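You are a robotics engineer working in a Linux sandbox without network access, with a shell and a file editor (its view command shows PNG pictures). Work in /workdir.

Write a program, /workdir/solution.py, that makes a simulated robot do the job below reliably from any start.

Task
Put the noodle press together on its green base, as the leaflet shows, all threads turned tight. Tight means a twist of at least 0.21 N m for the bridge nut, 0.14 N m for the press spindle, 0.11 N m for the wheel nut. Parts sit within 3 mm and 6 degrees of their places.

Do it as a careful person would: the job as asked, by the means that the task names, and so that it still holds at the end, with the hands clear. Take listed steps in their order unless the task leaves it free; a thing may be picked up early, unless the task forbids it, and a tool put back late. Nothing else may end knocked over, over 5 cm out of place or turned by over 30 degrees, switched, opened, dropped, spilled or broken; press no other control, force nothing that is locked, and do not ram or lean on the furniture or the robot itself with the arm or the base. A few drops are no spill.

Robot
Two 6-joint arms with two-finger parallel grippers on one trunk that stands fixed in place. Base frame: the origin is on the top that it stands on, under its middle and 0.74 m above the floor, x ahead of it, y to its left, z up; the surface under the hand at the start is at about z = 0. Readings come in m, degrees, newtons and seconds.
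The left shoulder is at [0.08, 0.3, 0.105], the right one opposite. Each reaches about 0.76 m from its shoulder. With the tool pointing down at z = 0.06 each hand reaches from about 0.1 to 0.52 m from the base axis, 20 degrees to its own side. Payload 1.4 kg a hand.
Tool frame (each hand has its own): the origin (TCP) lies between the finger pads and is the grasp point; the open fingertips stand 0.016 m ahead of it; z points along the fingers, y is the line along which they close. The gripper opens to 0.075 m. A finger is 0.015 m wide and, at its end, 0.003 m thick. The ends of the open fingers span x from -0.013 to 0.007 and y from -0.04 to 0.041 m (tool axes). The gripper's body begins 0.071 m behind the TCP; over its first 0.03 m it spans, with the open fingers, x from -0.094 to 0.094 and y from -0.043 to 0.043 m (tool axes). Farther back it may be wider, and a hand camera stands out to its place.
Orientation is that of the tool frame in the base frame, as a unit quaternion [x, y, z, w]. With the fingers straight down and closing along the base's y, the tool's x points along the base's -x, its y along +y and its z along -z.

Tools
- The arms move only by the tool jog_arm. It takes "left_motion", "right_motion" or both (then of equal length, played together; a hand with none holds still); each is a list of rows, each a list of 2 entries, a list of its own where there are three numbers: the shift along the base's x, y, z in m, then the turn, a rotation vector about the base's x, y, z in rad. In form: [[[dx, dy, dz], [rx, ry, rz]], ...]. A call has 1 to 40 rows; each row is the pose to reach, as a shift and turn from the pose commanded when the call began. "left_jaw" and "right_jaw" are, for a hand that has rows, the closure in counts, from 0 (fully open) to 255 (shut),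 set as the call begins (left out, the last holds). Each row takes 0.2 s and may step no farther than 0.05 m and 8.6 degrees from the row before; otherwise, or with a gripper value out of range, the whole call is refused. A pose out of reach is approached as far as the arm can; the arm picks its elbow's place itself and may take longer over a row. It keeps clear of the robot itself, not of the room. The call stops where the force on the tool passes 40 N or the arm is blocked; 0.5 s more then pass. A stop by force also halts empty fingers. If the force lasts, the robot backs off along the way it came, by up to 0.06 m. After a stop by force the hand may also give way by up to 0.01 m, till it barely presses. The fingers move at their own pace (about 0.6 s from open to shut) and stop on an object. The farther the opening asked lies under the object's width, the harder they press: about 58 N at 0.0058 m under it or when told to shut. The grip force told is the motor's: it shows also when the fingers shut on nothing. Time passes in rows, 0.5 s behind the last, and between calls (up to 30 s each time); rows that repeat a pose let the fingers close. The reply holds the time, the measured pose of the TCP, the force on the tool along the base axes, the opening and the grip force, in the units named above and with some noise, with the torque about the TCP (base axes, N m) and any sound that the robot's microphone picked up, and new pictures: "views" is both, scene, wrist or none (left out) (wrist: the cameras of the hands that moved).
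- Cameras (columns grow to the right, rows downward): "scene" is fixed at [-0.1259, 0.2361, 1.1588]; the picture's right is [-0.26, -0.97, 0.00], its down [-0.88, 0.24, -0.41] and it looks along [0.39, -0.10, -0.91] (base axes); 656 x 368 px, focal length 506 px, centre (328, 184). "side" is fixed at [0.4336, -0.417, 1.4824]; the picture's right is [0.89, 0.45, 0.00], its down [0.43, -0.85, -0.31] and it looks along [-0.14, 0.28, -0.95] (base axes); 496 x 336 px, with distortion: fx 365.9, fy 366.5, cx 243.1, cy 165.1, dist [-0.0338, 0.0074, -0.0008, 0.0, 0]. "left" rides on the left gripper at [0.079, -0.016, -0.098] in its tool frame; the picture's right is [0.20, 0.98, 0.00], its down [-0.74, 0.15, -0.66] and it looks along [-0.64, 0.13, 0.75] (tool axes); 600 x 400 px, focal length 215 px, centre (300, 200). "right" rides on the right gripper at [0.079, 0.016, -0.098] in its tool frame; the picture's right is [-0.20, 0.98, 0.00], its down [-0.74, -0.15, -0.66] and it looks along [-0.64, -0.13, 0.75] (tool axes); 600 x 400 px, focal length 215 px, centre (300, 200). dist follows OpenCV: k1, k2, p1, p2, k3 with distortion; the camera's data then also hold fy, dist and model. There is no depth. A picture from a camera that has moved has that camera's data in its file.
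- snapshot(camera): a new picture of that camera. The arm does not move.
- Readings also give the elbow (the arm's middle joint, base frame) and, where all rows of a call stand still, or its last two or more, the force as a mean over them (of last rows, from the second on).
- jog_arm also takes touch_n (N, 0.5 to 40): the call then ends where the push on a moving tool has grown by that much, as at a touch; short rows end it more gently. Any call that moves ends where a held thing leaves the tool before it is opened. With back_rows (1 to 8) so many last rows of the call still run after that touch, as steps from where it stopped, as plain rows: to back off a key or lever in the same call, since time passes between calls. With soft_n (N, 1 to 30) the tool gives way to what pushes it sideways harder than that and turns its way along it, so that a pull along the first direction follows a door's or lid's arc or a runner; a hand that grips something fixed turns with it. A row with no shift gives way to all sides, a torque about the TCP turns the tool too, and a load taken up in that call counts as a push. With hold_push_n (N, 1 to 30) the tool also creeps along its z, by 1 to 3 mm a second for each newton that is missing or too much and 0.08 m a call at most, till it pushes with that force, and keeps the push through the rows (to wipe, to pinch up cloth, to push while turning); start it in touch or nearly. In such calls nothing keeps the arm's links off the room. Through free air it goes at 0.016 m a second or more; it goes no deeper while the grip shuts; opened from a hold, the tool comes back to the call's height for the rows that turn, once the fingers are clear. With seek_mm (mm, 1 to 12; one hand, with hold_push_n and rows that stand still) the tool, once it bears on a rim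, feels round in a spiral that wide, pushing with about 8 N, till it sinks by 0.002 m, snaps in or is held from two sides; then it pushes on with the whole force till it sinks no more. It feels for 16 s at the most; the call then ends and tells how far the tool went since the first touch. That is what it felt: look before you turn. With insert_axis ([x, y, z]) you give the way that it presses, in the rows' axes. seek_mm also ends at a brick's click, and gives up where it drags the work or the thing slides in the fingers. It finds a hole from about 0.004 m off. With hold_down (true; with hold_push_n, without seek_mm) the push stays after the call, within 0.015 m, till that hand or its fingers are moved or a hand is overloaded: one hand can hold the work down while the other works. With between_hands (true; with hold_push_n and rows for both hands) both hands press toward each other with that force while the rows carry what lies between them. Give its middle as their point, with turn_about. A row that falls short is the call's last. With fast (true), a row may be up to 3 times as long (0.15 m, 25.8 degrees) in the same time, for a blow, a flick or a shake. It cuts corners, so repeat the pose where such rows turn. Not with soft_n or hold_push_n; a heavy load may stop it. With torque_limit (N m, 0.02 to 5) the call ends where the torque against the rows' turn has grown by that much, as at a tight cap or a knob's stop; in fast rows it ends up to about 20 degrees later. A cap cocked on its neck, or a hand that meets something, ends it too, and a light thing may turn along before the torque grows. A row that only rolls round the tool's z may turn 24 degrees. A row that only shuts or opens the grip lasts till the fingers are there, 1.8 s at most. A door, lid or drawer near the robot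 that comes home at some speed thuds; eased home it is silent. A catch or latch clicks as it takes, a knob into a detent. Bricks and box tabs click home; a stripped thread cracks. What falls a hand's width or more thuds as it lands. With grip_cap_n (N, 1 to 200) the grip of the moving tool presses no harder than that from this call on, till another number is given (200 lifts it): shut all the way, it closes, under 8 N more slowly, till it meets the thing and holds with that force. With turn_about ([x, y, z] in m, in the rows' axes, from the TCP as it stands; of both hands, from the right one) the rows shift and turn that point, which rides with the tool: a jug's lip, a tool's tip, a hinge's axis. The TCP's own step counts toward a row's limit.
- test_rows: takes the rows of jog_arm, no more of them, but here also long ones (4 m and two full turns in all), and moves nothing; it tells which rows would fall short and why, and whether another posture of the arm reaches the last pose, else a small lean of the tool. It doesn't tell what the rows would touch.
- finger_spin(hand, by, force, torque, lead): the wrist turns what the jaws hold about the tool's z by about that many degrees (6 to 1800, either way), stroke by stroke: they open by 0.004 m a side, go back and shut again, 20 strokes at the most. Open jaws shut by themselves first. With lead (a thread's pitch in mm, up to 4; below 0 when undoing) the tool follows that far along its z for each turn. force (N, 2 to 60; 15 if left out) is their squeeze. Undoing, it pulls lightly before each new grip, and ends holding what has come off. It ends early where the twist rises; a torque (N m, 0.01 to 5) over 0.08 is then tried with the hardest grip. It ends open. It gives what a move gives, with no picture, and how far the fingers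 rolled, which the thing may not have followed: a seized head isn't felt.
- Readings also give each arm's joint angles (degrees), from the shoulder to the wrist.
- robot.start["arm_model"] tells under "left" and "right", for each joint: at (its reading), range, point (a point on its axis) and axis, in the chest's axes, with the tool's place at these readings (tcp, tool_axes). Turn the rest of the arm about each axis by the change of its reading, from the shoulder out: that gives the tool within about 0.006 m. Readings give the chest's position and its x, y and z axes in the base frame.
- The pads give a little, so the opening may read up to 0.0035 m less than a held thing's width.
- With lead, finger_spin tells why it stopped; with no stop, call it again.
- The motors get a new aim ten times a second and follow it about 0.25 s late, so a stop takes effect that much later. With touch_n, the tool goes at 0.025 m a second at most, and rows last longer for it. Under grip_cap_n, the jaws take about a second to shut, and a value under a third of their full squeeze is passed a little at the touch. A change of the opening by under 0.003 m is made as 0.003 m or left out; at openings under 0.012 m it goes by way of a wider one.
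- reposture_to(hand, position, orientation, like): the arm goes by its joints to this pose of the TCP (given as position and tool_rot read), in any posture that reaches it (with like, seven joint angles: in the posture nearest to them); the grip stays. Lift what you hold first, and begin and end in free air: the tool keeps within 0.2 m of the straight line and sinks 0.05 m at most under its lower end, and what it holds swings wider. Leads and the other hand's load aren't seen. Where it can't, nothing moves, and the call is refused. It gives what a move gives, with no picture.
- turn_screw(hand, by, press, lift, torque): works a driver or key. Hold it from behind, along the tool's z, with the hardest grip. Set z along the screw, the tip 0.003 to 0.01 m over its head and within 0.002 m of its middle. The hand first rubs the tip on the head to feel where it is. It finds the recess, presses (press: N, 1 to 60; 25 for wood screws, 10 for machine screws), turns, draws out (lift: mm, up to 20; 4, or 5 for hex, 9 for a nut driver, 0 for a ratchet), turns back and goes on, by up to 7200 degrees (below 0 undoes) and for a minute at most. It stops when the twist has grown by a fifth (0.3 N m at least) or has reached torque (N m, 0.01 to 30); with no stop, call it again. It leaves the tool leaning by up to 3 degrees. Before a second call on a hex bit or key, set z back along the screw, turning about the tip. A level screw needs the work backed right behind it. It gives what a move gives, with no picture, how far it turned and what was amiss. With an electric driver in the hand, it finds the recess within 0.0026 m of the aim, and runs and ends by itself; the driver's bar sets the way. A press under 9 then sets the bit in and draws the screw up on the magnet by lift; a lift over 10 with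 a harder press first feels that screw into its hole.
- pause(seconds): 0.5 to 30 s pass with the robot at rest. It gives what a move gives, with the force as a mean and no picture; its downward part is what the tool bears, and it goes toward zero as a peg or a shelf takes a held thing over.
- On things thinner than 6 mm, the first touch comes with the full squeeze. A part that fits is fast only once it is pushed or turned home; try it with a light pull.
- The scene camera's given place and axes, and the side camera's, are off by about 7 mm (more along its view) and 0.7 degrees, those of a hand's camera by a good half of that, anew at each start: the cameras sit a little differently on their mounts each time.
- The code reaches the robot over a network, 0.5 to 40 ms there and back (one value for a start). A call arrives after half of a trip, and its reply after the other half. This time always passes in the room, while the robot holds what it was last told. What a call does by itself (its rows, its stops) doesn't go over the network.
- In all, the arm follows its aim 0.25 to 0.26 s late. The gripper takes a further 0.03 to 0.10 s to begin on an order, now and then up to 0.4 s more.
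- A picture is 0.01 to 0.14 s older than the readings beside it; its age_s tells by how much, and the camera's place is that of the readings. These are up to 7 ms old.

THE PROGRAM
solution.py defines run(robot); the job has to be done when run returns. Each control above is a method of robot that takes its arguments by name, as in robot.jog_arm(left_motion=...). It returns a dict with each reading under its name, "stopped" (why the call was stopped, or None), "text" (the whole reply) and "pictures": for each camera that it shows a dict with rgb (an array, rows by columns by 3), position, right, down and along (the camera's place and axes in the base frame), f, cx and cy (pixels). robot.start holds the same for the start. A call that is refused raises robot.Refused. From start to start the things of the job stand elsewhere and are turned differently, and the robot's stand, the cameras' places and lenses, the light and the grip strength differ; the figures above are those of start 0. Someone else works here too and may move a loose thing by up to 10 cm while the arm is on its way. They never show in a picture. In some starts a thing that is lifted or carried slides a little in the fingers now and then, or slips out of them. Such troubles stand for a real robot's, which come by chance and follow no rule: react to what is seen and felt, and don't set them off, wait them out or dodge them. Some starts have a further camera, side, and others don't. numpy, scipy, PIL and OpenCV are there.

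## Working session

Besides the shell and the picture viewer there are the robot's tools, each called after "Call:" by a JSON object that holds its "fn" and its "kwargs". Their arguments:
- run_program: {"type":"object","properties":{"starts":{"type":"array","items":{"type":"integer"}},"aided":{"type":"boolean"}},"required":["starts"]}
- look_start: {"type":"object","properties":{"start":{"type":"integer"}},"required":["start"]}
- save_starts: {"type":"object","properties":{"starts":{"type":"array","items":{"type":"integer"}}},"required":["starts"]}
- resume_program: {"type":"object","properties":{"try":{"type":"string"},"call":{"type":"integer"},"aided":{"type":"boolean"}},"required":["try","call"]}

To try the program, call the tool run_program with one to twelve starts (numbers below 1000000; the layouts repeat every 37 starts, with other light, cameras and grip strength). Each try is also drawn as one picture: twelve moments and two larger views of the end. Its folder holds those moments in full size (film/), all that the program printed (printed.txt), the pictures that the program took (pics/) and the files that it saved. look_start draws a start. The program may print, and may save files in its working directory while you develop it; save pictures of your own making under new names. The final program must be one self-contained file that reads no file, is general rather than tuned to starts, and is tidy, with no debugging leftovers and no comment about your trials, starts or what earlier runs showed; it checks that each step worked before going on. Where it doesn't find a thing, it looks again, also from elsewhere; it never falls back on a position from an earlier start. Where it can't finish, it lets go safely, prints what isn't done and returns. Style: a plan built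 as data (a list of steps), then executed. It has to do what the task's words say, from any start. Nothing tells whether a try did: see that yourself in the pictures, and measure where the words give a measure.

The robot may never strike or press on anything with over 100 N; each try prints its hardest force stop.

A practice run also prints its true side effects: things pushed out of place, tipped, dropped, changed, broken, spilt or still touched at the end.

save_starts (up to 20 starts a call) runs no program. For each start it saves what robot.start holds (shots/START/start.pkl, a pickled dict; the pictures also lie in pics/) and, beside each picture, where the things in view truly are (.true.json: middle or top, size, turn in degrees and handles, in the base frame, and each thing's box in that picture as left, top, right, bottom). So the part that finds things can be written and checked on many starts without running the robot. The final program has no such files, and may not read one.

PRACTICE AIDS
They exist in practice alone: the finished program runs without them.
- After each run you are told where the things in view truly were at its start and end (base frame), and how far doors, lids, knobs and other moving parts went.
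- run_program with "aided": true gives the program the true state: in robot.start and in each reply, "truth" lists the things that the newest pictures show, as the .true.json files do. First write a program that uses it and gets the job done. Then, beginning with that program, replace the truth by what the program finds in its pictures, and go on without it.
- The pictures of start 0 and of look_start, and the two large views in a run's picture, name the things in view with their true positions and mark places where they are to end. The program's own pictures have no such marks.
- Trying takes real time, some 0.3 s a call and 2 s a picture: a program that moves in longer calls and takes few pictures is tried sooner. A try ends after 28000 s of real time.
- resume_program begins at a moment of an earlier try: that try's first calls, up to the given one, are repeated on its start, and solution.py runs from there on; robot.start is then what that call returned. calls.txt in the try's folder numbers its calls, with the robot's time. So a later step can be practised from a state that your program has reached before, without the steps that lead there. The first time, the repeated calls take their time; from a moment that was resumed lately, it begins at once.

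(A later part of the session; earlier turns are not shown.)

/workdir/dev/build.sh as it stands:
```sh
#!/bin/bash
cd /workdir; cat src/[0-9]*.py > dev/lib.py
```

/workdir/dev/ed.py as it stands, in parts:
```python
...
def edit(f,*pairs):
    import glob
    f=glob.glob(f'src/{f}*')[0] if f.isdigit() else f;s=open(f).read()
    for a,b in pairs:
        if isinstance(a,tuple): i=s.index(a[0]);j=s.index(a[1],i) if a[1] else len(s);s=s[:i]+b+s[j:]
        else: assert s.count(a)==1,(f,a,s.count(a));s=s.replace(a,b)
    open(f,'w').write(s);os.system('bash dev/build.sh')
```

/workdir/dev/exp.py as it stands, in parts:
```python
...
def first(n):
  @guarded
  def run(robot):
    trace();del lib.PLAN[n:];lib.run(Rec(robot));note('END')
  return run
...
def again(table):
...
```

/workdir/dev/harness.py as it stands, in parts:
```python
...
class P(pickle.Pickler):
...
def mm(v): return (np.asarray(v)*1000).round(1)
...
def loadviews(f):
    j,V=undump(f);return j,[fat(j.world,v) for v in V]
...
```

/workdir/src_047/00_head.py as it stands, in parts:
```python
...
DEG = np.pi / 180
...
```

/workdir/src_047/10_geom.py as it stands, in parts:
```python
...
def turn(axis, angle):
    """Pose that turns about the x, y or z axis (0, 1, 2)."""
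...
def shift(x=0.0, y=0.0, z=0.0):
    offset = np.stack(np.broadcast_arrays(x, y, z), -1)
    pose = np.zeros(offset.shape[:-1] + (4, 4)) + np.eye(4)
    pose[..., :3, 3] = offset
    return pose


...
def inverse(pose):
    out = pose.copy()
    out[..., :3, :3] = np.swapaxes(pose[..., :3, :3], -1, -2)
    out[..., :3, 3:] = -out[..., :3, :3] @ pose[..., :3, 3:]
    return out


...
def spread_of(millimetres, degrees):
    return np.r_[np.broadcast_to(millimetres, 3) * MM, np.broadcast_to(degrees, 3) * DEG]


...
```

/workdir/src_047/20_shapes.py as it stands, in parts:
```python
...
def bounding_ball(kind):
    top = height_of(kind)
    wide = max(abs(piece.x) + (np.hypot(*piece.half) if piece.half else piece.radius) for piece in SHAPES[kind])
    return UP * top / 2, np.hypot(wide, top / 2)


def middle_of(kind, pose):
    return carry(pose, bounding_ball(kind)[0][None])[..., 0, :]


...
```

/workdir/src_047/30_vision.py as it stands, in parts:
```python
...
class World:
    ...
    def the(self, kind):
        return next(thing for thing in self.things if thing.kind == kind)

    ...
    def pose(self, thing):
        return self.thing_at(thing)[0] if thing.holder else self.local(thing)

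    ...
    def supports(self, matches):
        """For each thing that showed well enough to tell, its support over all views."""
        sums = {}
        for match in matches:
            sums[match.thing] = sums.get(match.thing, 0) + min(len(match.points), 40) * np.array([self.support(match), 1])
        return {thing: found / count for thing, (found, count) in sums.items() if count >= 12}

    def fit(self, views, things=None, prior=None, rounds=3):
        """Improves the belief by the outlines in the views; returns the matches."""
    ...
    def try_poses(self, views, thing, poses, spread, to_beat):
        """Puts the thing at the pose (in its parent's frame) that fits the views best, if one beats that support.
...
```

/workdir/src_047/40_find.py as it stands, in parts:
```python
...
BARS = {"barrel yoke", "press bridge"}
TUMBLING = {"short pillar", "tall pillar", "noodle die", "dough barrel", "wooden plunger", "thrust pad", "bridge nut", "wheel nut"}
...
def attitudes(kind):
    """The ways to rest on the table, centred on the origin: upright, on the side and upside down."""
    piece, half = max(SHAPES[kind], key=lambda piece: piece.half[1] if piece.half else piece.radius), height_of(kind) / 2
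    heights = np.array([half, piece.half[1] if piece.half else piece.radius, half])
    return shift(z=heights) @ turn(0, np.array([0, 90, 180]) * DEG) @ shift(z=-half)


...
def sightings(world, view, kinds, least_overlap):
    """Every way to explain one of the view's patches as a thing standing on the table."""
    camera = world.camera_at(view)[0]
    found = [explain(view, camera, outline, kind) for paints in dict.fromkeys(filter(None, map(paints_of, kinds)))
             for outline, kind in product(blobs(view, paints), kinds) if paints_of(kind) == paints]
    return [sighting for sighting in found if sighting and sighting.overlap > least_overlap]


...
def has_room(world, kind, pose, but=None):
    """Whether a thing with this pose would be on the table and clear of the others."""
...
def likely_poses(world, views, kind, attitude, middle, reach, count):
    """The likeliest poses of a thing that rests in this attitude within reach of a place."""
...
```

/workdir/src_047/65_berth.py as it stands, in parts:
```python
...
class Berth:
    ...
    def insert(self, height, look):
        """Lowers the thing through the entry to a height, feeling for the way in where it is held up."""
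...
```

View /workdir/v/a.png

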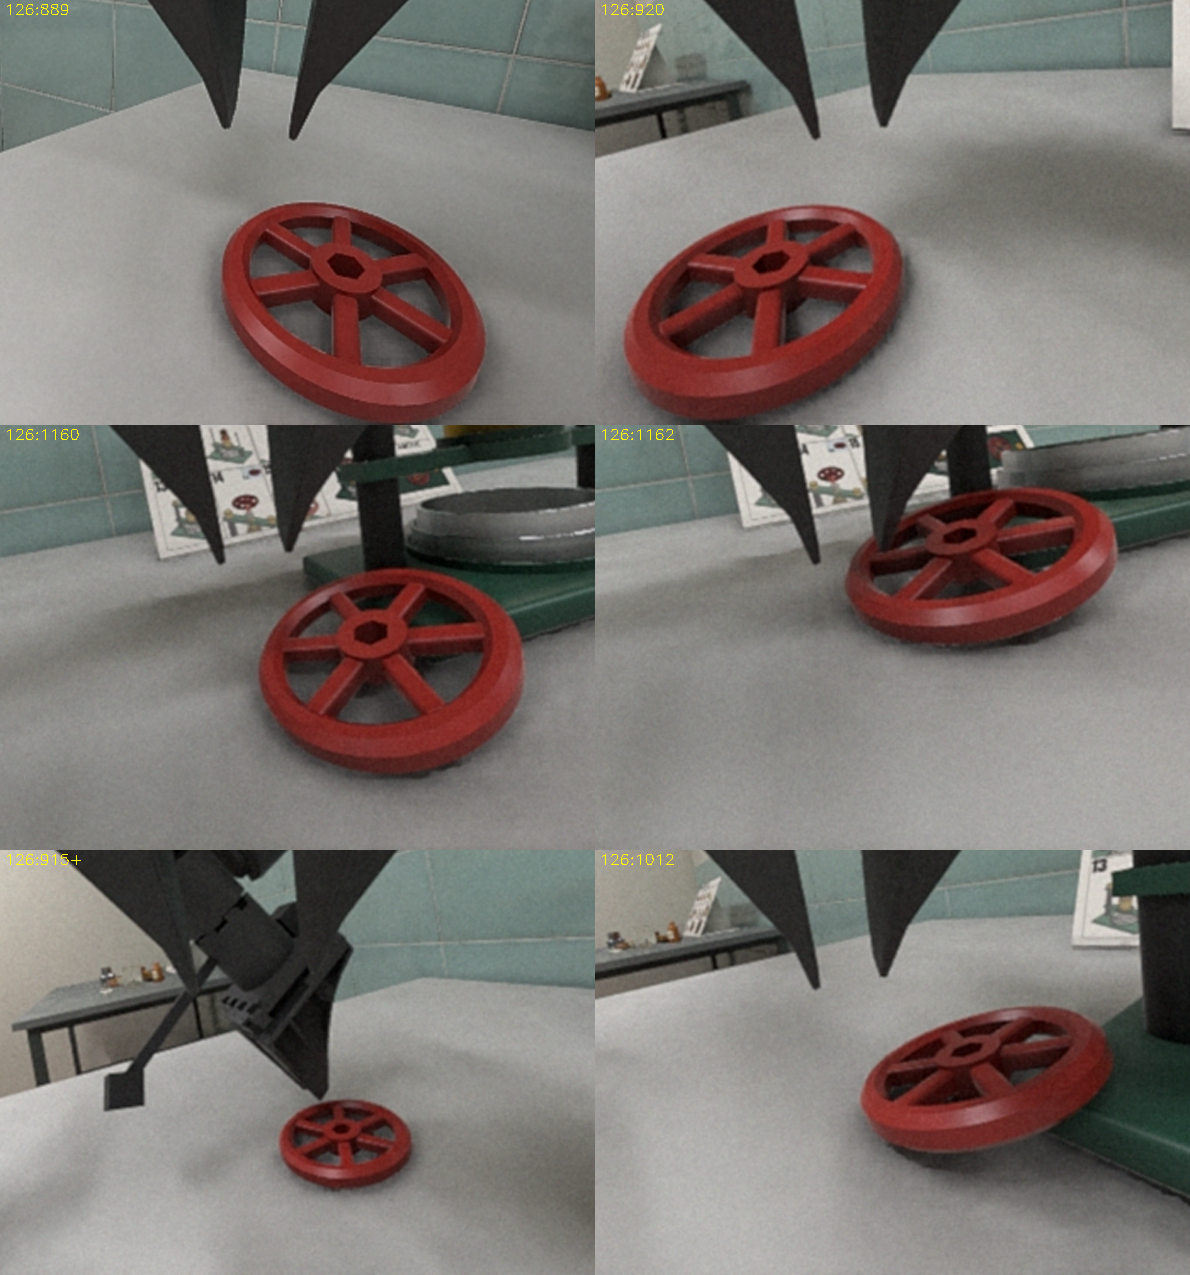

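```bash
cd /workdir/dev; export OMP_NUM_THREADS=1; cat > /tmp/t.py <<'E'
from harness import *
import time
for n in (931,934,971,974,1012,1097,1160):
    j,V=loadviews(f'/workdir/runs/047_start126/look{n:04d}.pkl');w=j.world;t=w.the('hand wheel');t.lost=True;kind=t.kind
    w.fit(V)
    G=[s for v in V for s in sightings(w,v,[kind],0.3)]
    print(n,[(round(s.overlap,2),s.pose[:2,3].round(3)) for s in G])
    g=[p for p in likely_poses(w,V,kind,attitudes(kind)[0],np.array([.3,.05]),.3,2)]
    print('  search',[p[:3,3].round(3) for p in g],[has_room(w,kind,p,t) for p in g])
    for p in [s.pose for s in G][:1]+g[:1]:
        b=w.belief
        def tr(poses,sp):
            w.belief=b;t0=time.time();ok=w.try_poses(V,t,poses,sp,0.0);s=w.supports(w.fit(V,[t])).get(t,0);P=w.pose(t);w.belief=b
            return round(s,2),mm(middle_of(kind,P)),P[:3,2].round(2),round(time.time()-t0,2)
        print('   flat',*tr([p],spread_of([2.5,2.5,.05],[.03,.03,5])))
        print('   wide',*tr([shift(z=.008)@p],spread_of(6,9)))
        a=np.arange(6)*60*DEG
        print('   six ',*tr(list(shift(z=.011)@p@turn(2,a)@turn(0,14*DEG)),spread_of(5,6)))
E
PYTHONPATH=. python /tmp/t.py
```

```text
Traceback (most recent call last):
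  File "/tmp/t.py", line 1, in <module>
    from harness import *
  File "/workdir/dev/harness.py", line 2, in <module>
    import lib
  File "/workdir/dev/lib.py", line 13, in <module>
    import cv2
ModuleNotFoundError: No module named 'cv2'
```

```bash
cd /workdir/dev; export OMP_NUM_THREADS=1; PYTHONPATH=.:$PYTHONPATH python /tmp/t.py
```

```text
931 [(0.84, array([0.299, 0.072]))]
  search [array([0.296, 0.076, 0.   ]), array([0.328, 0.1  , 0.   ])] [True, True]
   flat 0.53 [296.8  76.7   5.8] [0. 0. 1.] 0.08
   wide 0.98 [294.7  79.9  19.7] [-0.05  0.22  0.98] 0.08
   six  0.98 [294.7  80.   20. ] [-0.04  0.21  0.98] 0.3
   flat 0.4 [296.   76.    5.8] [0. 0. 1.] 0.08
   wide 0.98 [294.6  80.   20. ] [-0.05  0.21  0.98] 0.08
   six  0.98 [294.6  80.   19.9] [-0.05  0.21  0.98] 0.3
934 [(0.91, array([0.3  , 0.081])), (0.4, array([0.162, 0.669]))]
  search [array([0.3  , 0.082, 0.   ]), array([0.332, 0.058, 0.018])] [True, False]
   flat 0.13 [300.2  81.5   5.8] [-0.  0.  1.] 0.09
   wide 0.93 [294.7  78.3  18.2] [-0.1   0.24  0.97] 0.1
   six  0.91 [294.5  78.2  18.7] [-0.1   0.24  0.97] 0.29
   flat 0.12 [300.   82.    5.8] [0. 0. 1.] 0.08
   wide 0.93 [294.7  78.3  18.1] [-0.1   0.24  0.97] 0.09
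   six  0.91 [294.5  78.2  18.7] [-0.1   0.24  0.97] 0.31
971 [(0.84, array([0.299, 0.073]))]
  search [array([0.296, 0.076, 0.   ]), array([0.328, 0.1  , 0.   ])] [True, True]
   flat 0.02 [298.9  72.9   5.8] [0. 0. 1.] 0.08
   wide 0.97 [294.9  80.1  19.6] [-0.05  0.21  0.98] 0.08
   six  0.98 [294.9  80.3  20.1] [-0.05  0.21  0.98] 0.31
   flat 0.38 [296.7  77.1   5.8] [0. 0. 1.] 0.08
   wide 0.98 [294.8  80.3  19.9] [-0.06  0.21  0.98] 0.09
   six  0.98 [294.8  80.3  20. ] [-0.05  0.21  0.98] 0.32
974 [(0.42, array([0.287, 0.677])), (0.91, array([0.3  , 0.081])), (0.49, array([0.148, 0.674]))]
  search [array([0.3  , 0.082, 0.   ]), array([0.332, 0.058, 0.018])] [True, False]
   flat 0.06 [283.3 108.7   5.4] [-0.15 -0.27  0.95] 0.07
   wide 0.06 [283.3 108.7   5.4] [-0.15 -0.27  0.95] 0.07
   six  0.07 [287.2 675.4  16.6] [ 0.   -0.24  0.97] 0.22
   flat 0.13 [300.   82.    5.8] [0. 0. 1.] 0.08
   wide 0.95 [294.5  77.9  18.3] [-0.1   0.24  0.97] 0.09
   six  0.94 [294.5  77.9  18.4] [-0.1   0.24  0.97] 0.29
1012 [(0.75, array([0.313, 0.091]))]
  search [array([0.312, 0.086, 0.   ]), array([0.348, 0.104, 0.   ])] [True, True]
   flat 0.12 [313.1  91.4   5.8] [-0.  0.  1.] 0.07
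   wide 0.21 [309.6  88.    5.8] [ 0. -0.  1.] 0.07
   six  0.72 [299.9  86.3  14.2] [-0.1   0.28  0.96] 0.28
   flat 0.17 [312.   86.    5.8] [-0. -0.  1.] 0.07
   wide 0.06 [312.   86.   13.8] [-0.  0.  1.] 0.07
   six  0.79 [296.4  79.6  17. ] [-0.1   0.25  0.96] 0.27
1097 [(0.67, array([0.31 , 0.073]))]
  search [array([0.302, 0.078, 0.   ]), array([0.34 , 0.064, 0.   ])] [True, False]
   flat 0.42 [296.6  78.4   5.8] [ 0. -0.  1.] 0.08
   wide 0.84 [295.   79.   17.6] [-0.06  0.25  0.97] 0.08
   six  0.87 [294.8  79.4  18.5] [-0.14  0.22  0.97] 0.28
   flat 0.43 [298.9  78.9   5.8] [ 0. -0.  1.] 0.08
   wide 0.79 [294.3  79.4  18.1] [-0.05  0.18  0.98] 0.08
   six  0.92 [294.5  79.5  18.4] [-0.1   0.21  0.97] 0.29
1160 [(0.66, array([0.308, 0.071]))]
  search [array([0.3  , 0.076, 0.   ]), array([0.338, 0.062, 0.   ])] [True, False]
   flat 0.53 [297.3  79.2   5.8] [ 0. -0.  1.] 0.08
   wide 0.64 [294.4  80.4  17.4] [0.09 0.18 0.98] 0.08
   six  0.86 [294.8  80.7  19.3] [-0.23  0.29  0.93] 0.27
   flat 0.5 [299.8  78.6   5.8] [-0. -0.  1.] 0.08
   wide 0.88 [294.8  80.7  19. ] [-0.24  0.28  0.93] 0.09
   six  0.65 [294.4  80.4  17.3] [0.09 0.17 0.98] 0.28
```

```bash
cd /workdir/dev; export OMP_NUM_THREADS=1; grep -n "try_poses" ../src/* | cut -c1-170; cat ed.py; cat > /tmp/e.py <<'E'
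from ed import edit
edit('30',('''        """Puts the thing at the pose (in its parent's frame) that fits the views best, if one beats that support.

        Of poses that fit about equally well it takes the first.
        """
        before, best = self.belief, (to_beat, self.belief, thing.anchor)
''','''        """Puts the thing at the pose (in its parent's frame) that fits the views best, if one beats that support.

        Of poses that fit about equally well it takes the first.  Gives that one's support, or else 0.
        """
        before, best = self.belief, (0.0, self.belief, thing.anchor)
'''),('''            if support > best[0]:
                best = support + 0.03, self.belief, pose
        _, self.belief, thing.anchor = best
        return self.belief is not before
''','''            if support > to_beat:
                best, to_beat = (support, self.belief, pose), support + 0.03
        support, self.belief, thing.anchor = best
        return support
'''))
edit('70',('''        return world.try_poses(views, thing, poses, spread_of([2.5, 1, 2.5], [2, 4, 2] if large else [1, 2, 1]), support + 0.06)
''','''        return world.try_poses(views, thing, poses, spread_of([2.5, 1, 2.5], [2, 4, 2] if large else [1, 2, 1]), support + 0.06) > 0
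'''))
edit('40',('''def locate(world, views, thing, reach, to_beat, tumbled=False, ruled_out=(), hunches=()):
''','''def propped(kind, pose):
    """The ways in which a thing that would lie so may have one side up on an edge."""
    middle, headings = shift(*middle_of(kind, pose)), turn(2, np.arange(6) * 60 * DEG)
    tilts = headings @ turn(0, np.arctan(0.0115 / bounding_ball(kind)[1])) @ inverse(headings)
    return shift(z=0.011) @ middle @ tilts @ inverse(middle) @ pose


def locate(world, views, thing, reach, to_beat, dropped=False, ruled_out=(), hunches=()):
'''),('''    most, tumbled = 26 if tumbled else 12, tumbled and kind in TUMBLING | BARS
''','''    most, tumbled = 26 if dropped else 12, dropped and kind in TUMBLING | BARS
'''),('''    if not world.try_poses(views, thing, guesses, spread_of([doubt, doubt, 0.05], [0.03, 0.03, 5]), to_beat):
        return False
    thing.lost = False
    return True
''','''    support = world.try_poses(views, thing, guesses, spread_of([doubt, doubt, 0.05], [0.03, 0.03, 5]), to_beat)
    if dropped and support < 0.7:
        flat = [world.pose(thing)] if support else {round(pose[2, 2]): pose for pose in guesses[::-1]}.values()
        leaning = [tilted for pose in flat for tilted in propped(kind, pose)]
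        support = world.try_poses(views, thing, leaning, spread_of(5, 6), max(support + 0.2, 0.75)) or support
    thing.lost &= not support
    return support > 0
'''))
E
PYTHONPATH=.:$PYTHONPATH python /tmp/e.py; python lint.py 2>&1 | tail; cd ..; python dev/lint.py; ls runs/047_start*/state* | wc -l; grep -c FOUND runs/0{33,47}_start*/notes.txt; cat dev/refind.py
```

```text
../src/30_vision.py:473:    def try_poses(self, views, thing, poses, spread, to_beat):
../src/40_find.py:338:        world.try_poses(views, thing, [pose, end_for_end(kind, pose)], spread_of([2, 2, 1], [1.5, 1.5, 4]), 0)
../src/40_find.py:340:    world.try_poses(views, thing, [world.pose(thing)], spread_of(5, 8), support + 0.12)
../src/40_find.py:370:    if not world.try_poses(views, thing, guesses, spread_of([doubt, doubt, 0.05], [0.03, 0.03, 5]), to_beat):
../src/70_job.py:146:        return world.try_poses(views, thing, poses, spread_of([2.5, 1, 2.5], [2, 4, 2] if large else [1, 2, 1]), support + 0.06)
../src/70_job.py:158:        if world.try_poses(self.views, thing, [seat, *poses], spread_of(4, 4), max(support - 0.05, 0.4)):
../src/70_job.py:339:        if support < 0.6 and not world.try_poses(views, thing, [left_at], spread_of(3, 4), max(support + 0.2, 0.55)) and support < 0.25:
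import os;os.chdir('/workdir')
def edit(f,*pairs):
    import glob
    f=glob.glob(f'src/{f}*')[0] if f.isdigit() else f;s=open(f).read()
    for a,b in pairs:
        if isinstance(a,tuple): i=s.index(a[0]);j=s.index(a[1],i) if a[1] else len(s);s=s[:i]+b+s[j:]
        else: assert s.count(a)==1,(f,a,s.count(a));s=s.replace(a,b)
    open(f,'w').write(s);os.system('bash dev/build.sh')
lines 2694 longest 140 over130 14
lines 2694 longest 140 over130 14
415
runs/033_start48/notes.txt:2
runs/033_start49/notes.txt:0
runs/033_start50/notes.txt:1
runs/033_start52/notes.txt:0
runs/033_start53/notes.txt:3
runs/033_start54/notes.txt:0
runs/033_start55/notes.txt:6
runs/033_start57/notes.txt:3
runs/033_start58/notes.txt:1
runs/033_start59/notes.txt:0
runs/033_start60/notes.txt:0
runs/033_start61/notes.txt:0
runs/047_start113/notes.txt:0
runs/047_start115/notes.txt:0
runs/047_start121/notes.txt:0
runs/047_start122/notes.txt:0
runs/047_start123/notes.txt:0
runs/047_start124/notes.txt:0
runs/047_start125/notes.txt:0
runs/047_start126/notes.txt:5
runs/047_start127/notes.txt:1
runs/047_start128/notes.txt:1
# refind.py run.start ... : replays the recorded searches with the present locate
import sys; sys.path.insert(0,'/workdir/dev')
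from harness import *
import glob,json,re
def cases(d):
    L=readlog(d);N=[l.strip() for l in open(f'/workdir/runs/{d}/notes.txt') if 'stops so far' not in l]
    files=sorted({int(f.split('/')[-1].split('_')[0]) for f in glob.glob(f'/workdir/runs/{d}/pics/*.png')})[1:]
    P=[(n,name,k,r) for n,name,k,r in L if name=='snapshot' or k.get('views')];assert len(P)>=len(files),(len(P),len(files))
    out=[]
    for i,l in enumerate(N):
        if l.endswith(' FIND'):
            a=int(l.split()[0]);b=a
            for m in N[i+1:]:
                if m.split()[0].isdigit(): b=int(m.split()[0])
                if 'FOUND' in m or 'TROUBLE' in m: break
            if 'nowhere' in m: b=next(p[0] for p in P if p[0]>b and p[1]=='snapshot')+1
            out.append((d,a,[(f,)+p for f,p in zip(files,P) if a<p[0]<=b],m[:70]))
    return out
def getview(w,d,f,name,k,r):
    if name!='snapshot': w.note(r)
    g=glob.glob(f'/workdir/runs/{d}/pics/{f:03d}_*.png')[0];p=json.load(open(g[:-3]+'json'));p['rgb']=cv2.imread(g)[...,::-1].copy()
    return w.view(g[:-4].split('_')[-1],p)
def one(c):
    d,a,P,old=c;j=undump(f'/workdir/runs/{d}/state{a:04d}.pkl');w=j.world;t=j.wanted;w.kept=[];kind=t.kind;j.robot=None
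    if kind not in TUMBLING or not P: return
    T={(tuple(x['centre']),x['tilt']) for p in P for x in p[4].get('truth',[]) if x['name']==kind};txt='';t0=time.time();last=middle_of(kind,w.pose(t))
    def rep(tag,ok):
        m=middle_of(kind,w.pose(t));e=min(T,key=lambda x:length(m-x[0]),default=None)
        return ' | %s %s'%(tag,'-' if not ok else 's%.2f t%.0f '%(w.supports(w.fit(w.kept,[t])).get(t,0),np.degrees(np.arccos(w.pose(t)[2,2].clip(-1,1))))+('e%.0f/%.0f'%(length(m-e[0])*1000,e[1]) if e else str(m.round(2))))
    big=any(p[2]=='snapshot' for p in P);k=max(i for i,p in enumerate(P) if p[2]=='snapshot')+1 if big else len(P)-2
    for i,(f,n,name,kw,r) in enumerate(P):
        if i==k: w.kept=[]
        v=getview(w,d,f,name,kw,r);w.kept.append(v)
        if i<min(2,k):
            if t.lost: j.study([v]);txt+=rep('v%d'%i,locate(w,w.kept,t,2*NEARBY,.6,True))
        elif i==k-1 and t.lost: print({x.kind:round(float(y),2) for x,y in j.study(w.kept[2:]).items() if y<.55});txt+=rep('all',locate(w,w.kept,t,ANYWHERE,.5,True))
        elif i>=k: j.study([v]);t.lost=True;txt+=rep('i',locate(w,w.kept,t,.06,.4,True,hunches=[w.pose(t)]))
    return '%s %d %s d%.0f %s%s %.0fs  [%s]'%(d[9:],a,kind,length((last-middle_of(kind,w.pose(t)))[:2])*1000,'BIG' if big else '',txt,time.time()-t0,'ok' if 'FOUND' in old else old[8:30]+str([x for x in T]))
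if __name__=='__main__':
    from multiprocessing import Pool
    C=[c for a in sys.argv[1:] for c in cases(a.split(':')[0].replace('.','_start')) if ':' not in a or c[1]==int(a.split(':')[1])]
    with Pool(2) as p:
        for r in p.imap(one,C):
            if r: print(r,flush=True)
```

```bash
cd /workdir/dev; export OMP_NUM_THREADS=1; sed -i 's/if kind not in TUMBLING or not P: return/if not P: return/' refind.py; timeout 550 python refind.py 033.48 033.50 033.53 033.55 033.57 033.58 047.127 047.128 047.126:928 2>&1 | cut -c1-230 | tail -30
cat > /workdir/solution.py <<'E'
import sys; sys.path.insert(0,'/workdir/dev')
from exp import *
run = again({126:('047',928,15,17)})
E
```

```text
Traceback (most recent call last):
  File "/workdir/dev/refind.py", line 41, in <module>
    C=[c for a in sys.argv[1:] for c in cases(a.split(':')[0].replace('.','_start')) if ':' not in a or c[1]==int(a.split(':')[1])]
                                        ~~~~~^^^^^^^^^^^^^^^^^^^^^^^^^^^^^^^^^^^^^^^
  File "/workdir/dev/refind.py", line 6, in cases
    L=readlog(d);N=[l.strip() for l in open(f'/workdir/runs/{d}/notes.txt') if 'stops so far' not in l]
  File "/workdir/dev/harness.py", line 28, in readlog
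    f=open(f'/workdir/runs/{d}/log.pkl','rb');o=[]
FileNotFoundError: [Errno 2] No such file or directory: '/workdir/runs/033_start48/log.pkl'
```

Call:
{"fn": "resume_program", "kwargs": {"try": "047_start126", "call": 928, "aided": true}}

```text
start 126: the program ran to its end; ended at 2631 s after 175 calls; force stops 0; side effects: none; picture: runs/048_start126/film.png
truly, at the start (base frame, m): drip pan middle [0.194, 0.154, 0.009], turned 9.0 degrees; noodle sieve middle [0.275, 0.393, 0.013], turned -61.0 degrees; barrel yoke middle [0.323, 0.212, 0.008], turned -89.0 degrees; noodle die middle [0.256, -0.24, 0.007], turned -140.0 degrees; dough barrel middle [0.188, -0.45, 0.03], turned 57.0 degrees; wooden plunger middle [0.166, -0.08, 0.04], turned 93.0 degrees; thrust pad middle [0.35, -0.488, 0.009], turned 84.0 degrees; press bridge middle [0.512, 0.004, 0.012], turned 79.0 degrees; short pillar middle [0.42, -0.21, 0.028], turned -152.0 degrees; tall pillar middle [0.357, -0.21, 0.05], turned -65.0 degrees; short pillar middle [0.455, -0.269, 0.028], turned 43.0 degrees; tall pillar middle [0.402, -0.283, 0.05], turned -80.0 degrees; hand wheel middle [0.441, 0.395, 0.006], turned 9.0 degrees; bridge nut middle [0.387, -0.377, 0.01], turned -91.0 degrees; bridge nut middle [0.401, -0.486, 0.01], turned -158.0 degrees; press spindle middle [0.584, -0.344, 0.013], turned -137.0 degrees
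truly, at the end (base frame, m): drip pan middle [0.361, -0.05, 0.027], turned -26.0 degrees; noodle sieve middle [0.36, -0.05, 0.034], turned -127.0 degrees; barrel yoke middle [0.361, -0.05, 0.081], turned -90.0 degrees; noodle die middle [0.361, -0.05, 0.09], turned 169.0 degrees; dough barrel middle [0.36, -0.05, 0.116], turned 79.0 degrees; wooden plunger middle [0.361, -0.05, 0.126], turned 76.0 degrees; thrust pad middle [0.36, -0.05, 0.167], turned 133.0 degrees; press bridge middle [0.359, -0.05, 0.195], turned 90.0 degrees; short pillar middle [0.361, 0.032, 0.045], turned -164.0 degrees; tall pillar middle [0.36, 0.033, 0.133], turned -37.0 degrees; short pillar middle [0.361, -0.132, 0.045], turned -7.0 degrees; tall pillar middle [0.36, -0.132, 0.133], turned -60.0 degrees; hand wheel middle [0.359, -0.05, 0.231], turned 56.0 degrees; bridge nut middle [0.36, 0.032, 0.207], turned 7.0 degrees; bridge nut middle [0.36, -0.132, 0.207], turned -66.0 degrees; press spindle middle [0.359, -0.05, 0.212], turned -77.0 degrees
```

```bash
cd /workdir; cut -c1-200 runs/048_start126/notes.txt | head -70; cat runs/048_start126/printed.txt | head; ls runs/048_start126/film | tail -4; ls runs/033_start48 | head -3; ls runs/033_start55/log.pkl
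```

```text
STEP 15 hand wheel
928 FIND
928 STATE find t=2159
931 look l sup -1.00 base 0.78 [-0. -0.  0.  0. -0.  0.] 
931 FOUND [0.295 0.08  0.02 ] [-0.05  0.2   0.98] [([0.295, 0.08, 0.017], 165, [-0.005, 0.038], -4.0)]
931 choose right 42 
935 look r sup 0.92 base 0.42 [ 0.5 -1.7 -2.2 -0.9 -2.4 -2.8] ALT
937 look r sup 0.84 base 0.52 [-0.2 -0.1 -0.1 -0.3 -2.8 -6.8] ALT
TROUBLE hand wheel: it isn't where it was
938 choose right 42 
941 look r sup 0.95 base 0.87 [ 0.4 -0.  -0.1 -0.6  1.3  6.3] ALT
943 look r sup 0.85 base -1.00 [ 0.2  0.1 -0.2 -0.4  0.8  3.6] ALT
TROUBLE hand wheel: it isn't where it was
944 choose left 35 [0.3  0.16]
949 look l sup 0.87 base 0.76 [-0.4  0.5  0.1  0.4 -1.4 -3.3] ALT
951 look l sup 0.76 base 0.53 [-0.5  0.3 -0.1  0.2  0.1 -0.2] ALT
957 look l sup 0.85 base 0.68 [ 3.8  0.2 -1.6 -2.   0.3 -1.1] 
957 STATE picked 6.7 t=2218
961 look lr sup 0.82 base 0.66 [ 0.2 -0.2 -0.2 -0.2  0.3 -0.8] 
963 look lr sup 0.88 base 0.66 [ 0.3 -0.2 -0.1 -0.3  0.2 -0.1] 
971 look lr sup 0.86 base 0.58 [-0.3 -0.4  0.   0.   0.   8.2] ALT
972 choose right 42 
976 look r sup 0.84 base 0.54 [ 0.4 -0.1  0.   0.  -0.   0.6] ALT
978 look r sup 0.85 base 0.36 [-0.  -0.1  0.  -0.  -0.   3.9] ALT
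982 look r sup 0.93 base 0.57 [ 0.6 -0.1 -0.4 -0.3  0.3 -0.8] 
982 STATE picked 6.7 t=2258
985 look lr sup 0.85 base -1.00 [ 0.6 -0.2 -0.3 -0.5 -0.4 -0.2] 
987 look lr sup 0.90 base -1.00 [ 0.3 -0.3 -0.2  0.3  0.1 -0.6] 
995 inserted [-0.3 -0.3  9.6] 0 [1.7, 0.8, 0.1] -0.04 6.7 56.8
1000 keyed [-1.2  0.7  0.2] -20 [2.8, 1.4, 1.9] -0.01 6.7 56.8
1001 look lr sup 0.91 base -1.00 [ 0.1  0.3 -0.1 -0.5 -0.3  0.3] 
1005 look lr sup 0.90 base -1.00 [ 0.2 -0.1 -0.1  0.4 -0.4  0.4] ALT
PLACED hand wheel [-1.4  0.3 -0.1] [([0.359, -0.05, 0.231], 180, [0.225, 0.237], 56.0)]
1006 STATE done 15 t=2291
STEP 16 wheel nut
1006 choose right 42 
1010 look r sup 1.00 base -1.00 [-1.4 -0.2  0.1  0.1 -0.3  0. ] 
1012 look r sup 1.00 base -1.00 [ 0.3  0.2 -0.  -0.1 -0.5  0. ] 
1019 look r sup 0.99 base -1.00 [ 0.2  0.3 -0.1 -0.6  0.2  0.6] 
1019 STATE picked 22.5 t=2310
1022 look lr sup 0.74 base 0.94 [-0.8 -0.1  1.1  0.1 -2.   0.1] 
1024 look lr sup 0.72 base 0.93 [-0.4  0.2  0.3 -0.5 -1.2  0.3] 
1026 inserted [-0.9  1.   6.5] 0 [1.8, 0.7, 0.1] 0.0 22.5 57.6
1027 look lr sup 0.52 base 0.94 [ 3.4 -0.8  1.9 -1.   4.3  0.6] ALT
1029 pulled [-1.3  0.6  3.3] -85 [0.3, -2.4, -7.5] 0.04 22.5 57.1
1033 look lr sup 0.68 base 0.94 [ 0.9  0.1  0.  -0.2 -0.2  0.1] 
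1034 STATE screw t=2340
1039 look lr sup 0.55 base 0.93 [-0.3  0.  -0.1  0.1  0.1  0. ] 
stroke right 46 95
1043 twist 0.04 27.2
1062 twist 0.05 26.7
1068 twist 0.04 26.3
1092 !! stopped in row 8 (right hand): the torque grew by the amount asked; the commanded pose is now the measured one
1094 twist 0.22 27.3
1096 twist 0.28 35.7
1096 TIGHT 0 [-0.1  1.7  1.2] -18 [0.6, 0.0, 0.3] 0.28 23.1 35.7
1100 look lr sup 0.86 base 0.93 [-0.7  1.1  0.4  0.  -0.1 -0. ] 
PLACED wheel nut [-0.4  2.6  0.3] []
1101 STATE done 16 t=2623
END
08_1395s.png
09_1819s.png
10_2245s.png
11_2631s.png
calls.txt
film.png
look0041.pklls: cannot access 'runs/033_start55/log.pkl': No such file or directory
```

View /workdir/runs/048_start126/film.png

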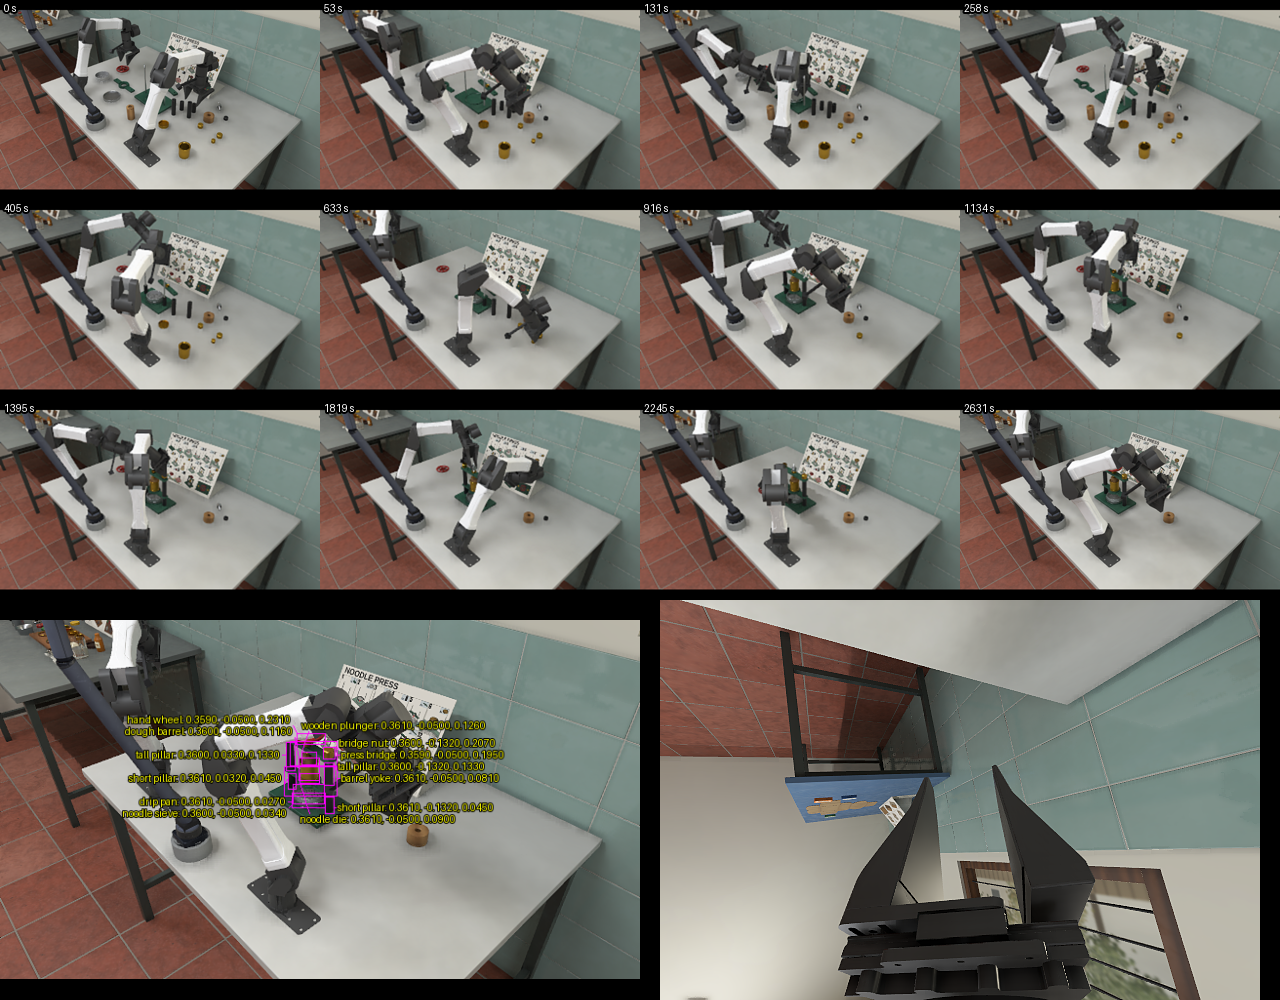

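```bash
cd /workdir; cat src/65_berth.py; for k in "thrust pad" "wooden plunger"; do echo $k; grep -h -B6 "PLACED $k" runs/047_start*/notes.txt | grep -E "centred|PLACED" | cut -c1-150; done
```

```text
# ---------------------------------------------------------------- seating and screwing

class Berth:
    """An arm's work on a thing at its seat, which is entered from some height above it.

    Where the hand has no room to go all the way, the thing may be left to slide the rest, up to a limit.
    """

    def __init__(self, arm, thing, seat, entry, turning, slide=0.0):
        self.world, self.arm, self.thing, self.seat, self.entry = arm.world, arm, thing, seat, entry
        self.holes = np.array([(piece.x, 0, 0) for piece in SHAPES[thing.kind] if piece.colour == "hole"] or [(0, 0, 0)])
        self.yaw = self.stroke = 0.0
        yaws = yaw_of(symmetries(None, 72) if turning else symmetries(thing.kind))
        space = Space(self.world, arm.hand, arm.hold.opening, None, [thing], mirrored(OTHER[arm.hand], PARK))
        rests = np.arange(0, slide + MM, 0.008)
        rates = np.array([comfort(space, self.tool(rest, yaws), entry + 0.022 - rest, turning) for rest in rests])
        if rates.max() < 0:
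            raise BadGrip("it can't be set down as it is held")
        self.rest, rates = next((rest, row) for rest, row in zip(rests, rates) if row.max() > 0)
        self.yaw, free = yaws[rates.argmax()], np.roll(rates > 0, -rates.argmax())
        if turning:
            ahead, behind = free.argmin() - 1, free[::-1].argmin()
            self.yaw, self.stroke = self.yaw + ahead * 5 * DEG, min(ahead + behind, 27) * 5 * DEG

    @property
    def grip(self):
        """The tool's pose in the thing's frame."""
        return inverse(self.world.local(self.thing)) if self.thing.holder else self.arm.hold.pose

    def tool(self, height, yaw=0.0):
        """The tool's pose that has the thing at this height over its seat."""
        return shift(z=height) @ self.seat() @ turn(2, self.yaw + yaw) @ self.grip

    @property
    def offset(self):
        return (self.arm.pose @ inverse(self.grip) - self.seat())[:3, 3]

    @property
    def heights(self):
        """How high over the seat the thing's holes are, or its middle."""
        return carry(inverse(self.seat()) @ self.arm.pose @ inverse(self.grip), self.holes) @ self.seat()[2, :3]

    def is_down(self, height):
        """Whether the thing has got to this height; deep in, it may stay a little higher for drooping in the fingers."""
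        return self.heights.max() < height + np.clip(0.4 * (self.entry - height), 0.0035, 0.0055)

    @property
    def swung(self):
        return yaw_of(self.arm.pose @ inverse(self.tool(0)))

    def postures(self):
        """Postures that span the arm's work here."""
        heights, yaws = np.meshgrid(np.linspace(0, self.entry + 0.03, 4), np.linspace(0, -self.stroke, int(3 * self.stroke) + 1))
        return self.arm.joints(self.tool(heights.ravel(), yaws.ravel()))

    @property
    def is_guided(self):
        """Whether the thing is well on a single rod, on which it may have pivoted in the fingers."""
        return len(self.holes) == 1 and self.entry > 0.1 and self.offset[2] < self.entry - 0.006

    @property
    def askew(self):
        """The turn that brings the hand upright."""
        return step_between(self.arm.pose, self.tool(0))[3:]

    def shove(self, up):
        """Moves the thing up or down and toward the seat's axis; one with two holes is also straightened."""
        aside = (self.arm.pose - self.tool(0))[:2, 3] if self.is_guided else self.offset[:2]
        self.arm.nudge(np.r_[-0.7 * aside, up, 0.6 * self.askew * (len(self.holes) > 1)])

    def sink(self, height, within):
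        """Lowers the thing toward a height, gently; tells whether it got there."""
        for _ in range(int(max(self.offset[2] - height, 0) / 0.04) + 4):
            way = self.offset[2] - height
            if way < within:
                return True
            self.shove(-min(way - 0.005, 0.04) if way > 0.016 else -way - 0.5 * MM)
            pressed = self.arm.read("force")[2] > (5.5 if len(self.holes) == 1 else 2.5)
            if pressed or (self.is_guided and length(self.askew) > 6 * DEG):
                break
        return self.offset[2] < height + within

    def straighten(self, up):
        """Stops pressing, and brings the thing upright onto the seat's axis, so much higher."""
        self.arm.relax()
        self.arm.settle(self.tool(self.offset[2] + up), 0.9 * MM, 3)

    def feel(self):
        """Feels for the way in: round in a spiral, or by swaying the thing about the lower of its holes."""
        arm, beat = self.arm, np.linspace(0, 2 * np.pi, 25)[1:]
        if len(self.holes) == 1:
            self.straighten(0.002)
            arm.stay(hold_push_n=6, seek_mm=5, insert_axis=[0, 0, -1], pressing=False)
            arm.ease_off()
            if self.is_guided and self.offset[2] > 0.02:
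                self.straighten(0)
        else:
            pivot = self.world.pose(self.thing) @ shift(*self.holes[self.heights.argmin()])
            sway = pivot @ shift(0.003 * np.sin(3 * beat)) @ turn(2, 2.5 * DEG * np.sin(beat)) @ inverse(pivot)
            arm.follow(arm.joints(sway @ arm.aimed_pose), pressing=True)

    def insert(self, height, look):
        """Lowers the thing through the entry to a height, feeling for the way in where it is held up."""
        for goal, within in ((max(self.entry - 0.008, height), 0.002), (height, 0.001)):
            for tries_left in range(2 if self.entry > 0.1 or len(self.holes) > 1 else 1, -1, -1):
                if not self.sink(goal, within) or (len(self.holes) > 1 and goal > height):
                    look()
                if self.is_down(goal + MM * (goal > height)):
                    break
                if not tries_left:
                    raise Trouble("it doesn't go in")
                self.feel()

    def centre(self, place):
        """Shifts the seated thing right onto its place, so that the play of stacked parts doesn't add up."""
        kind = self.thing.kind
        aside = middle_of(kind, place) - middle_of(kind, self.world.pose(self.thing))
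        if length(aside[:2]) > 0.5 * MM:
            goal = shift(*np.clip(aside[:2], -0.002, 0.002), 0.3 * MM) @ self.arm.pose
            self.arm.relax()
            self.arm.settle(goal, 0.45 * MM, 6)

    def withdraw(self):
        """Lifts the thing off again; tells whether it came free."""
        for _ in range(24):
            if self.heights.min() > self.entry + 0.006:
                return True
            self.shove(0.014)
            if self.arm.read("force")[2] < -9:
                break
        return False

    def swing(self, start, end, height, speed, push=0.0, **options):
        """Swings the tool about the seat's axis, once the jaws have done as told; tells whether it got round."""
        arm = self.arm
        q = arm.joints(self.tool(height, np.linspace(start, end, 40)))
        return arm.follow(np.vstack([arm.aim, paced(arm.hand, np.vstack([arm.aim, q + arm.strain(q, push)]), speed)]), **options)

    def key(self):
        """Turns the thing on the end of a hexagon till it drops over it."""
        for yaw in np.arange(4 * DEG, min(self.stroke, 80 * DEG), 4 * DEG):
            if self.offset[2] < 0.004:
                break
            self.arm.follow(self.arm.joints(self.tool(self.offset[2], -yaw))[None], push=3, pressing=True)
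        self.sink(0, 0.001)

    def start_thread(self):
        """Turns the thing into its thread, and tries with a light pull that it has caught."""
        height = self.offset[2]
        self.swing(0, -self.stroke, height, 0.7, push=4.5, pressing=True)
        pressed = self.offset[2]
        self.arm.relax(push=-3)
        if self.offset[2] > min(height + 0.004, pressed + 0.003):
            raise Trouble("the thread has not caught")

    def tighten(self, height, torque):
        """Turns the thing stroke by stroke till it bears more than the torque.

        The fingers' squeeze limits the torque.  As they would slip off in a long stroke, the
        strokes are short once the thread resists.
        """
        arm, idle, twists, turned = self.arm, [0.04], [], 0.0
        angle, squeeze = self.stroke, 30.0
        while len(twists) < 14 and turned < 20 * np.pi:
            limit = {"torque_limit": 0.05 + 0.5 * torque} if angle == self.stroke else {}
            whole = self.swing(0, -angle, height, 0.8, pressing=True, opening=0, grip_cap_n=min(squeeze, 200), **limit)
            if abs(arm.opening - arm.hold.width) > 0.004:
                raise Trouble("the fingers slipped off it")
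            twist = (arm.read("torque")[2] - np.median(idle)) * whole
            if whole and twist < 0.06:
                idle.append(arm.read("torque")[2])
                angle = self.stroke
            else:
                twists.append(twist)
                angle, squeeze = 20 * DEG, squeeze * (1.25 if twist < torque + 0.12 and not limit else 1)
            turned -= self.swung
            if sum(twist > torque + 0.05 for twist in twists) >= 2 and len(twists) >= 4:
                return
            height = max(height + self.swung / (2 * np.pi) * MM, 1.5 * MM)
            self.swing(self.swung, 0, height, 1.0, opening=arm.hold.width + 0.012)
            arm.settle(self.tool(height), 1.8 * MM, 2)
        if max(twists, default=0) < torque + 0.03:
            raise Trouble("it doesn't get tight")
thrust pad
350 centred [1.6 0.7 1. ] [-0.2  0.   1.4] [ 0.6  0.7 -1.1]
PLACED thrust pad [0.4 0.9 1. ] [([0.361, 0.251, 0.167], 0, [0.158, 0.176], 42.0)]
328 centred [2.1 0.2 0.8] [-0.2  0.2  1.2] [ 0.   0.3 -1.3]
PLACED thrust pad [1.4 2.1 0.8] [([0.361, 0.052, 0.167], 0, [0.158, 0.176], 167.0)]
363 centred [0.2 0.7 0.6] [-1.1 -0.7  1.3] [-1.5 -0.2 -1.3]
PLACED thrust pad [-0.4 -0.4  0.4] [([0.36, -0.05, 0.167], 0, [0.158, 0.176], 78.0)]
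364 centred [0.6 1.3 0.9] [0.3 0.2 1.2] [ 0.4  0.6 -0.3]
PLACED thrust pad [-0.4  0.5  0.6] [([0.36, 0.001, 0.167], 0, [0.158, 0.176], -132.0)]
408 centred [2.7 1.  1.1] [0.5 0.1 1.5] [-0.2  0.7 -0.5]
PLACED thrust pad [0.4 1.2 1.1] [([0.361, 0.251, 0.167], 0, [0.158, 0.176], 173.0)]
351 centred [-0.3  0.1 -1.9] [-0.3  0.1 -1.9] [0.1 0.2 0.8]
PLACED thrust pad [0.7 0.6 0.8] [([0.361, -0.05, 0.167], 0, [0.158, 0.176], 4.0)]
328 centred [1.7 0.6 0.6] [-0.2 -0.   0.9] [1.9 3.1 1.7]
PLACED thrust pad [ 0.3 -0.6  0.5] [([0.36, -0.001, 0.167], 0, [0.158, 0.176], -165.0)]
382 centred [1.8 1.1 0.7] [-0.3  0.2  0.8] [-2.2 -2.9 -3. ]
PLACED thrust pad [ 0.  -0.1  0.8] [([0.36, -0.05, 0.167], 0, [0.158, 0.176], 143.0)]
371 centred [0.2 1.6 0.7] [-0.1  0.2  0.6] [-0.1  0.4 -1.6]
PLACED thrust pad [-0.8  0.   0.5] [([0.359, -0.1, 0.167], 0, [0.158, 0.176], -63.0)]
364 centred [ 1.7 -0.7  0.4] [0.  0.3 0.3] [1.2 2.6 0.5]
PLACED thrust pad [ 1.6 -0.5  0.7] [([0.362, 0.15, 0.167], 0, [0.158, 0.176], -92.0)]
wooden plunger
320 centred [0.5 1.  1.5] [-0.  -0.1  2.6] [ 1.9 -0.1 -0.5]
PLACED wooden plunger [1.2 0.3 1. ] [([0.361, 0.25, 0.126], 0, [0.086, 0.165], 33.0)]
300 centred [0.3 0.2 1.2] [0.3 0.2 1.2] [0.4 0.5 4. ]
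PLACED wooden plunger [1.6 1.2 0.8] [([0.361, 0.051, 0.126], 0, [0.086, 0.165], -86.0)]
332 centred [ 0.3 -0.9  1.2] [-0.2  0.1  2.1] [-0.1  0.6 -0.8]
PLACED wooden plunger [0.4 0.3 0.7] [([0.361, -0.05, 0.126], 0, [0.086, 0.165], 75.0)]
328 centred [ 1.9 -1.4  0.8] [ 0.4 -0.1  0.9] [ 0.8 -0.9 -0.2]
PLACED wooden plunger [0.8 0.2 0.9] [([0.361, 0.001, 0.126], 0, [0.086, 0.165], -59.0)]
368 centred [0.5 0.7 1.3] [0.  0.3 1.5] [-1.6  2.3 -2.9]
PLACED wooden plunger [1.1 1.  0.9] [([0.361, 0.251, 0.126], 0, [0.086, 0.165], 73.0)]
317 centred [0.7 0.4 0.8] [0.3 0.4 1.4] [ 0.7 -0.3 -1.3]
PLACED wooden plunger [-0.2  0.9  0.7] [([0.36, -0.05, 0.126], 0, [0.086, 0.165], 97.0)]
299 centred [ 0.1 -0.   1.2] [ 0.1 -0.   1.2] [1.4 1.  1.4]
PLACED wooden plunger [0.6 0.3 0.7] [([0.36, 0.0, 0.126], 0, [0.086, 0.165], 99.0)]
352 centred [ 0.6 -0.   1.1] [0.2 0.3 1.5] [ 0.7  0.1 -0.4]
PLACED wooden plunger [0.7 0.4 0.7] [([0.361, -0.05, 0.126], 0, [0.086, 0.165], 79.0)]
335 centred [-0.3 -0.9  0.9] [ 0.4 -0.2  1.3] [ 0.4 -0.4 -0.6]
PLACED wooden plunger [0.7 0.2 0.5] [([0.36, -0.1, 0.126], 0, [0.086, 0.165], 149.0)]
333 centred [-0.   0.2  1.1] [-0.   0.2  1.1] [ 1.1 -0.6  2.3]
PLACED wooden plunger [ 1.1 -0.2  0.6] [([0.361, 0.15, 0.126], 0, [0.086, 0.165], -71.0)]
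```

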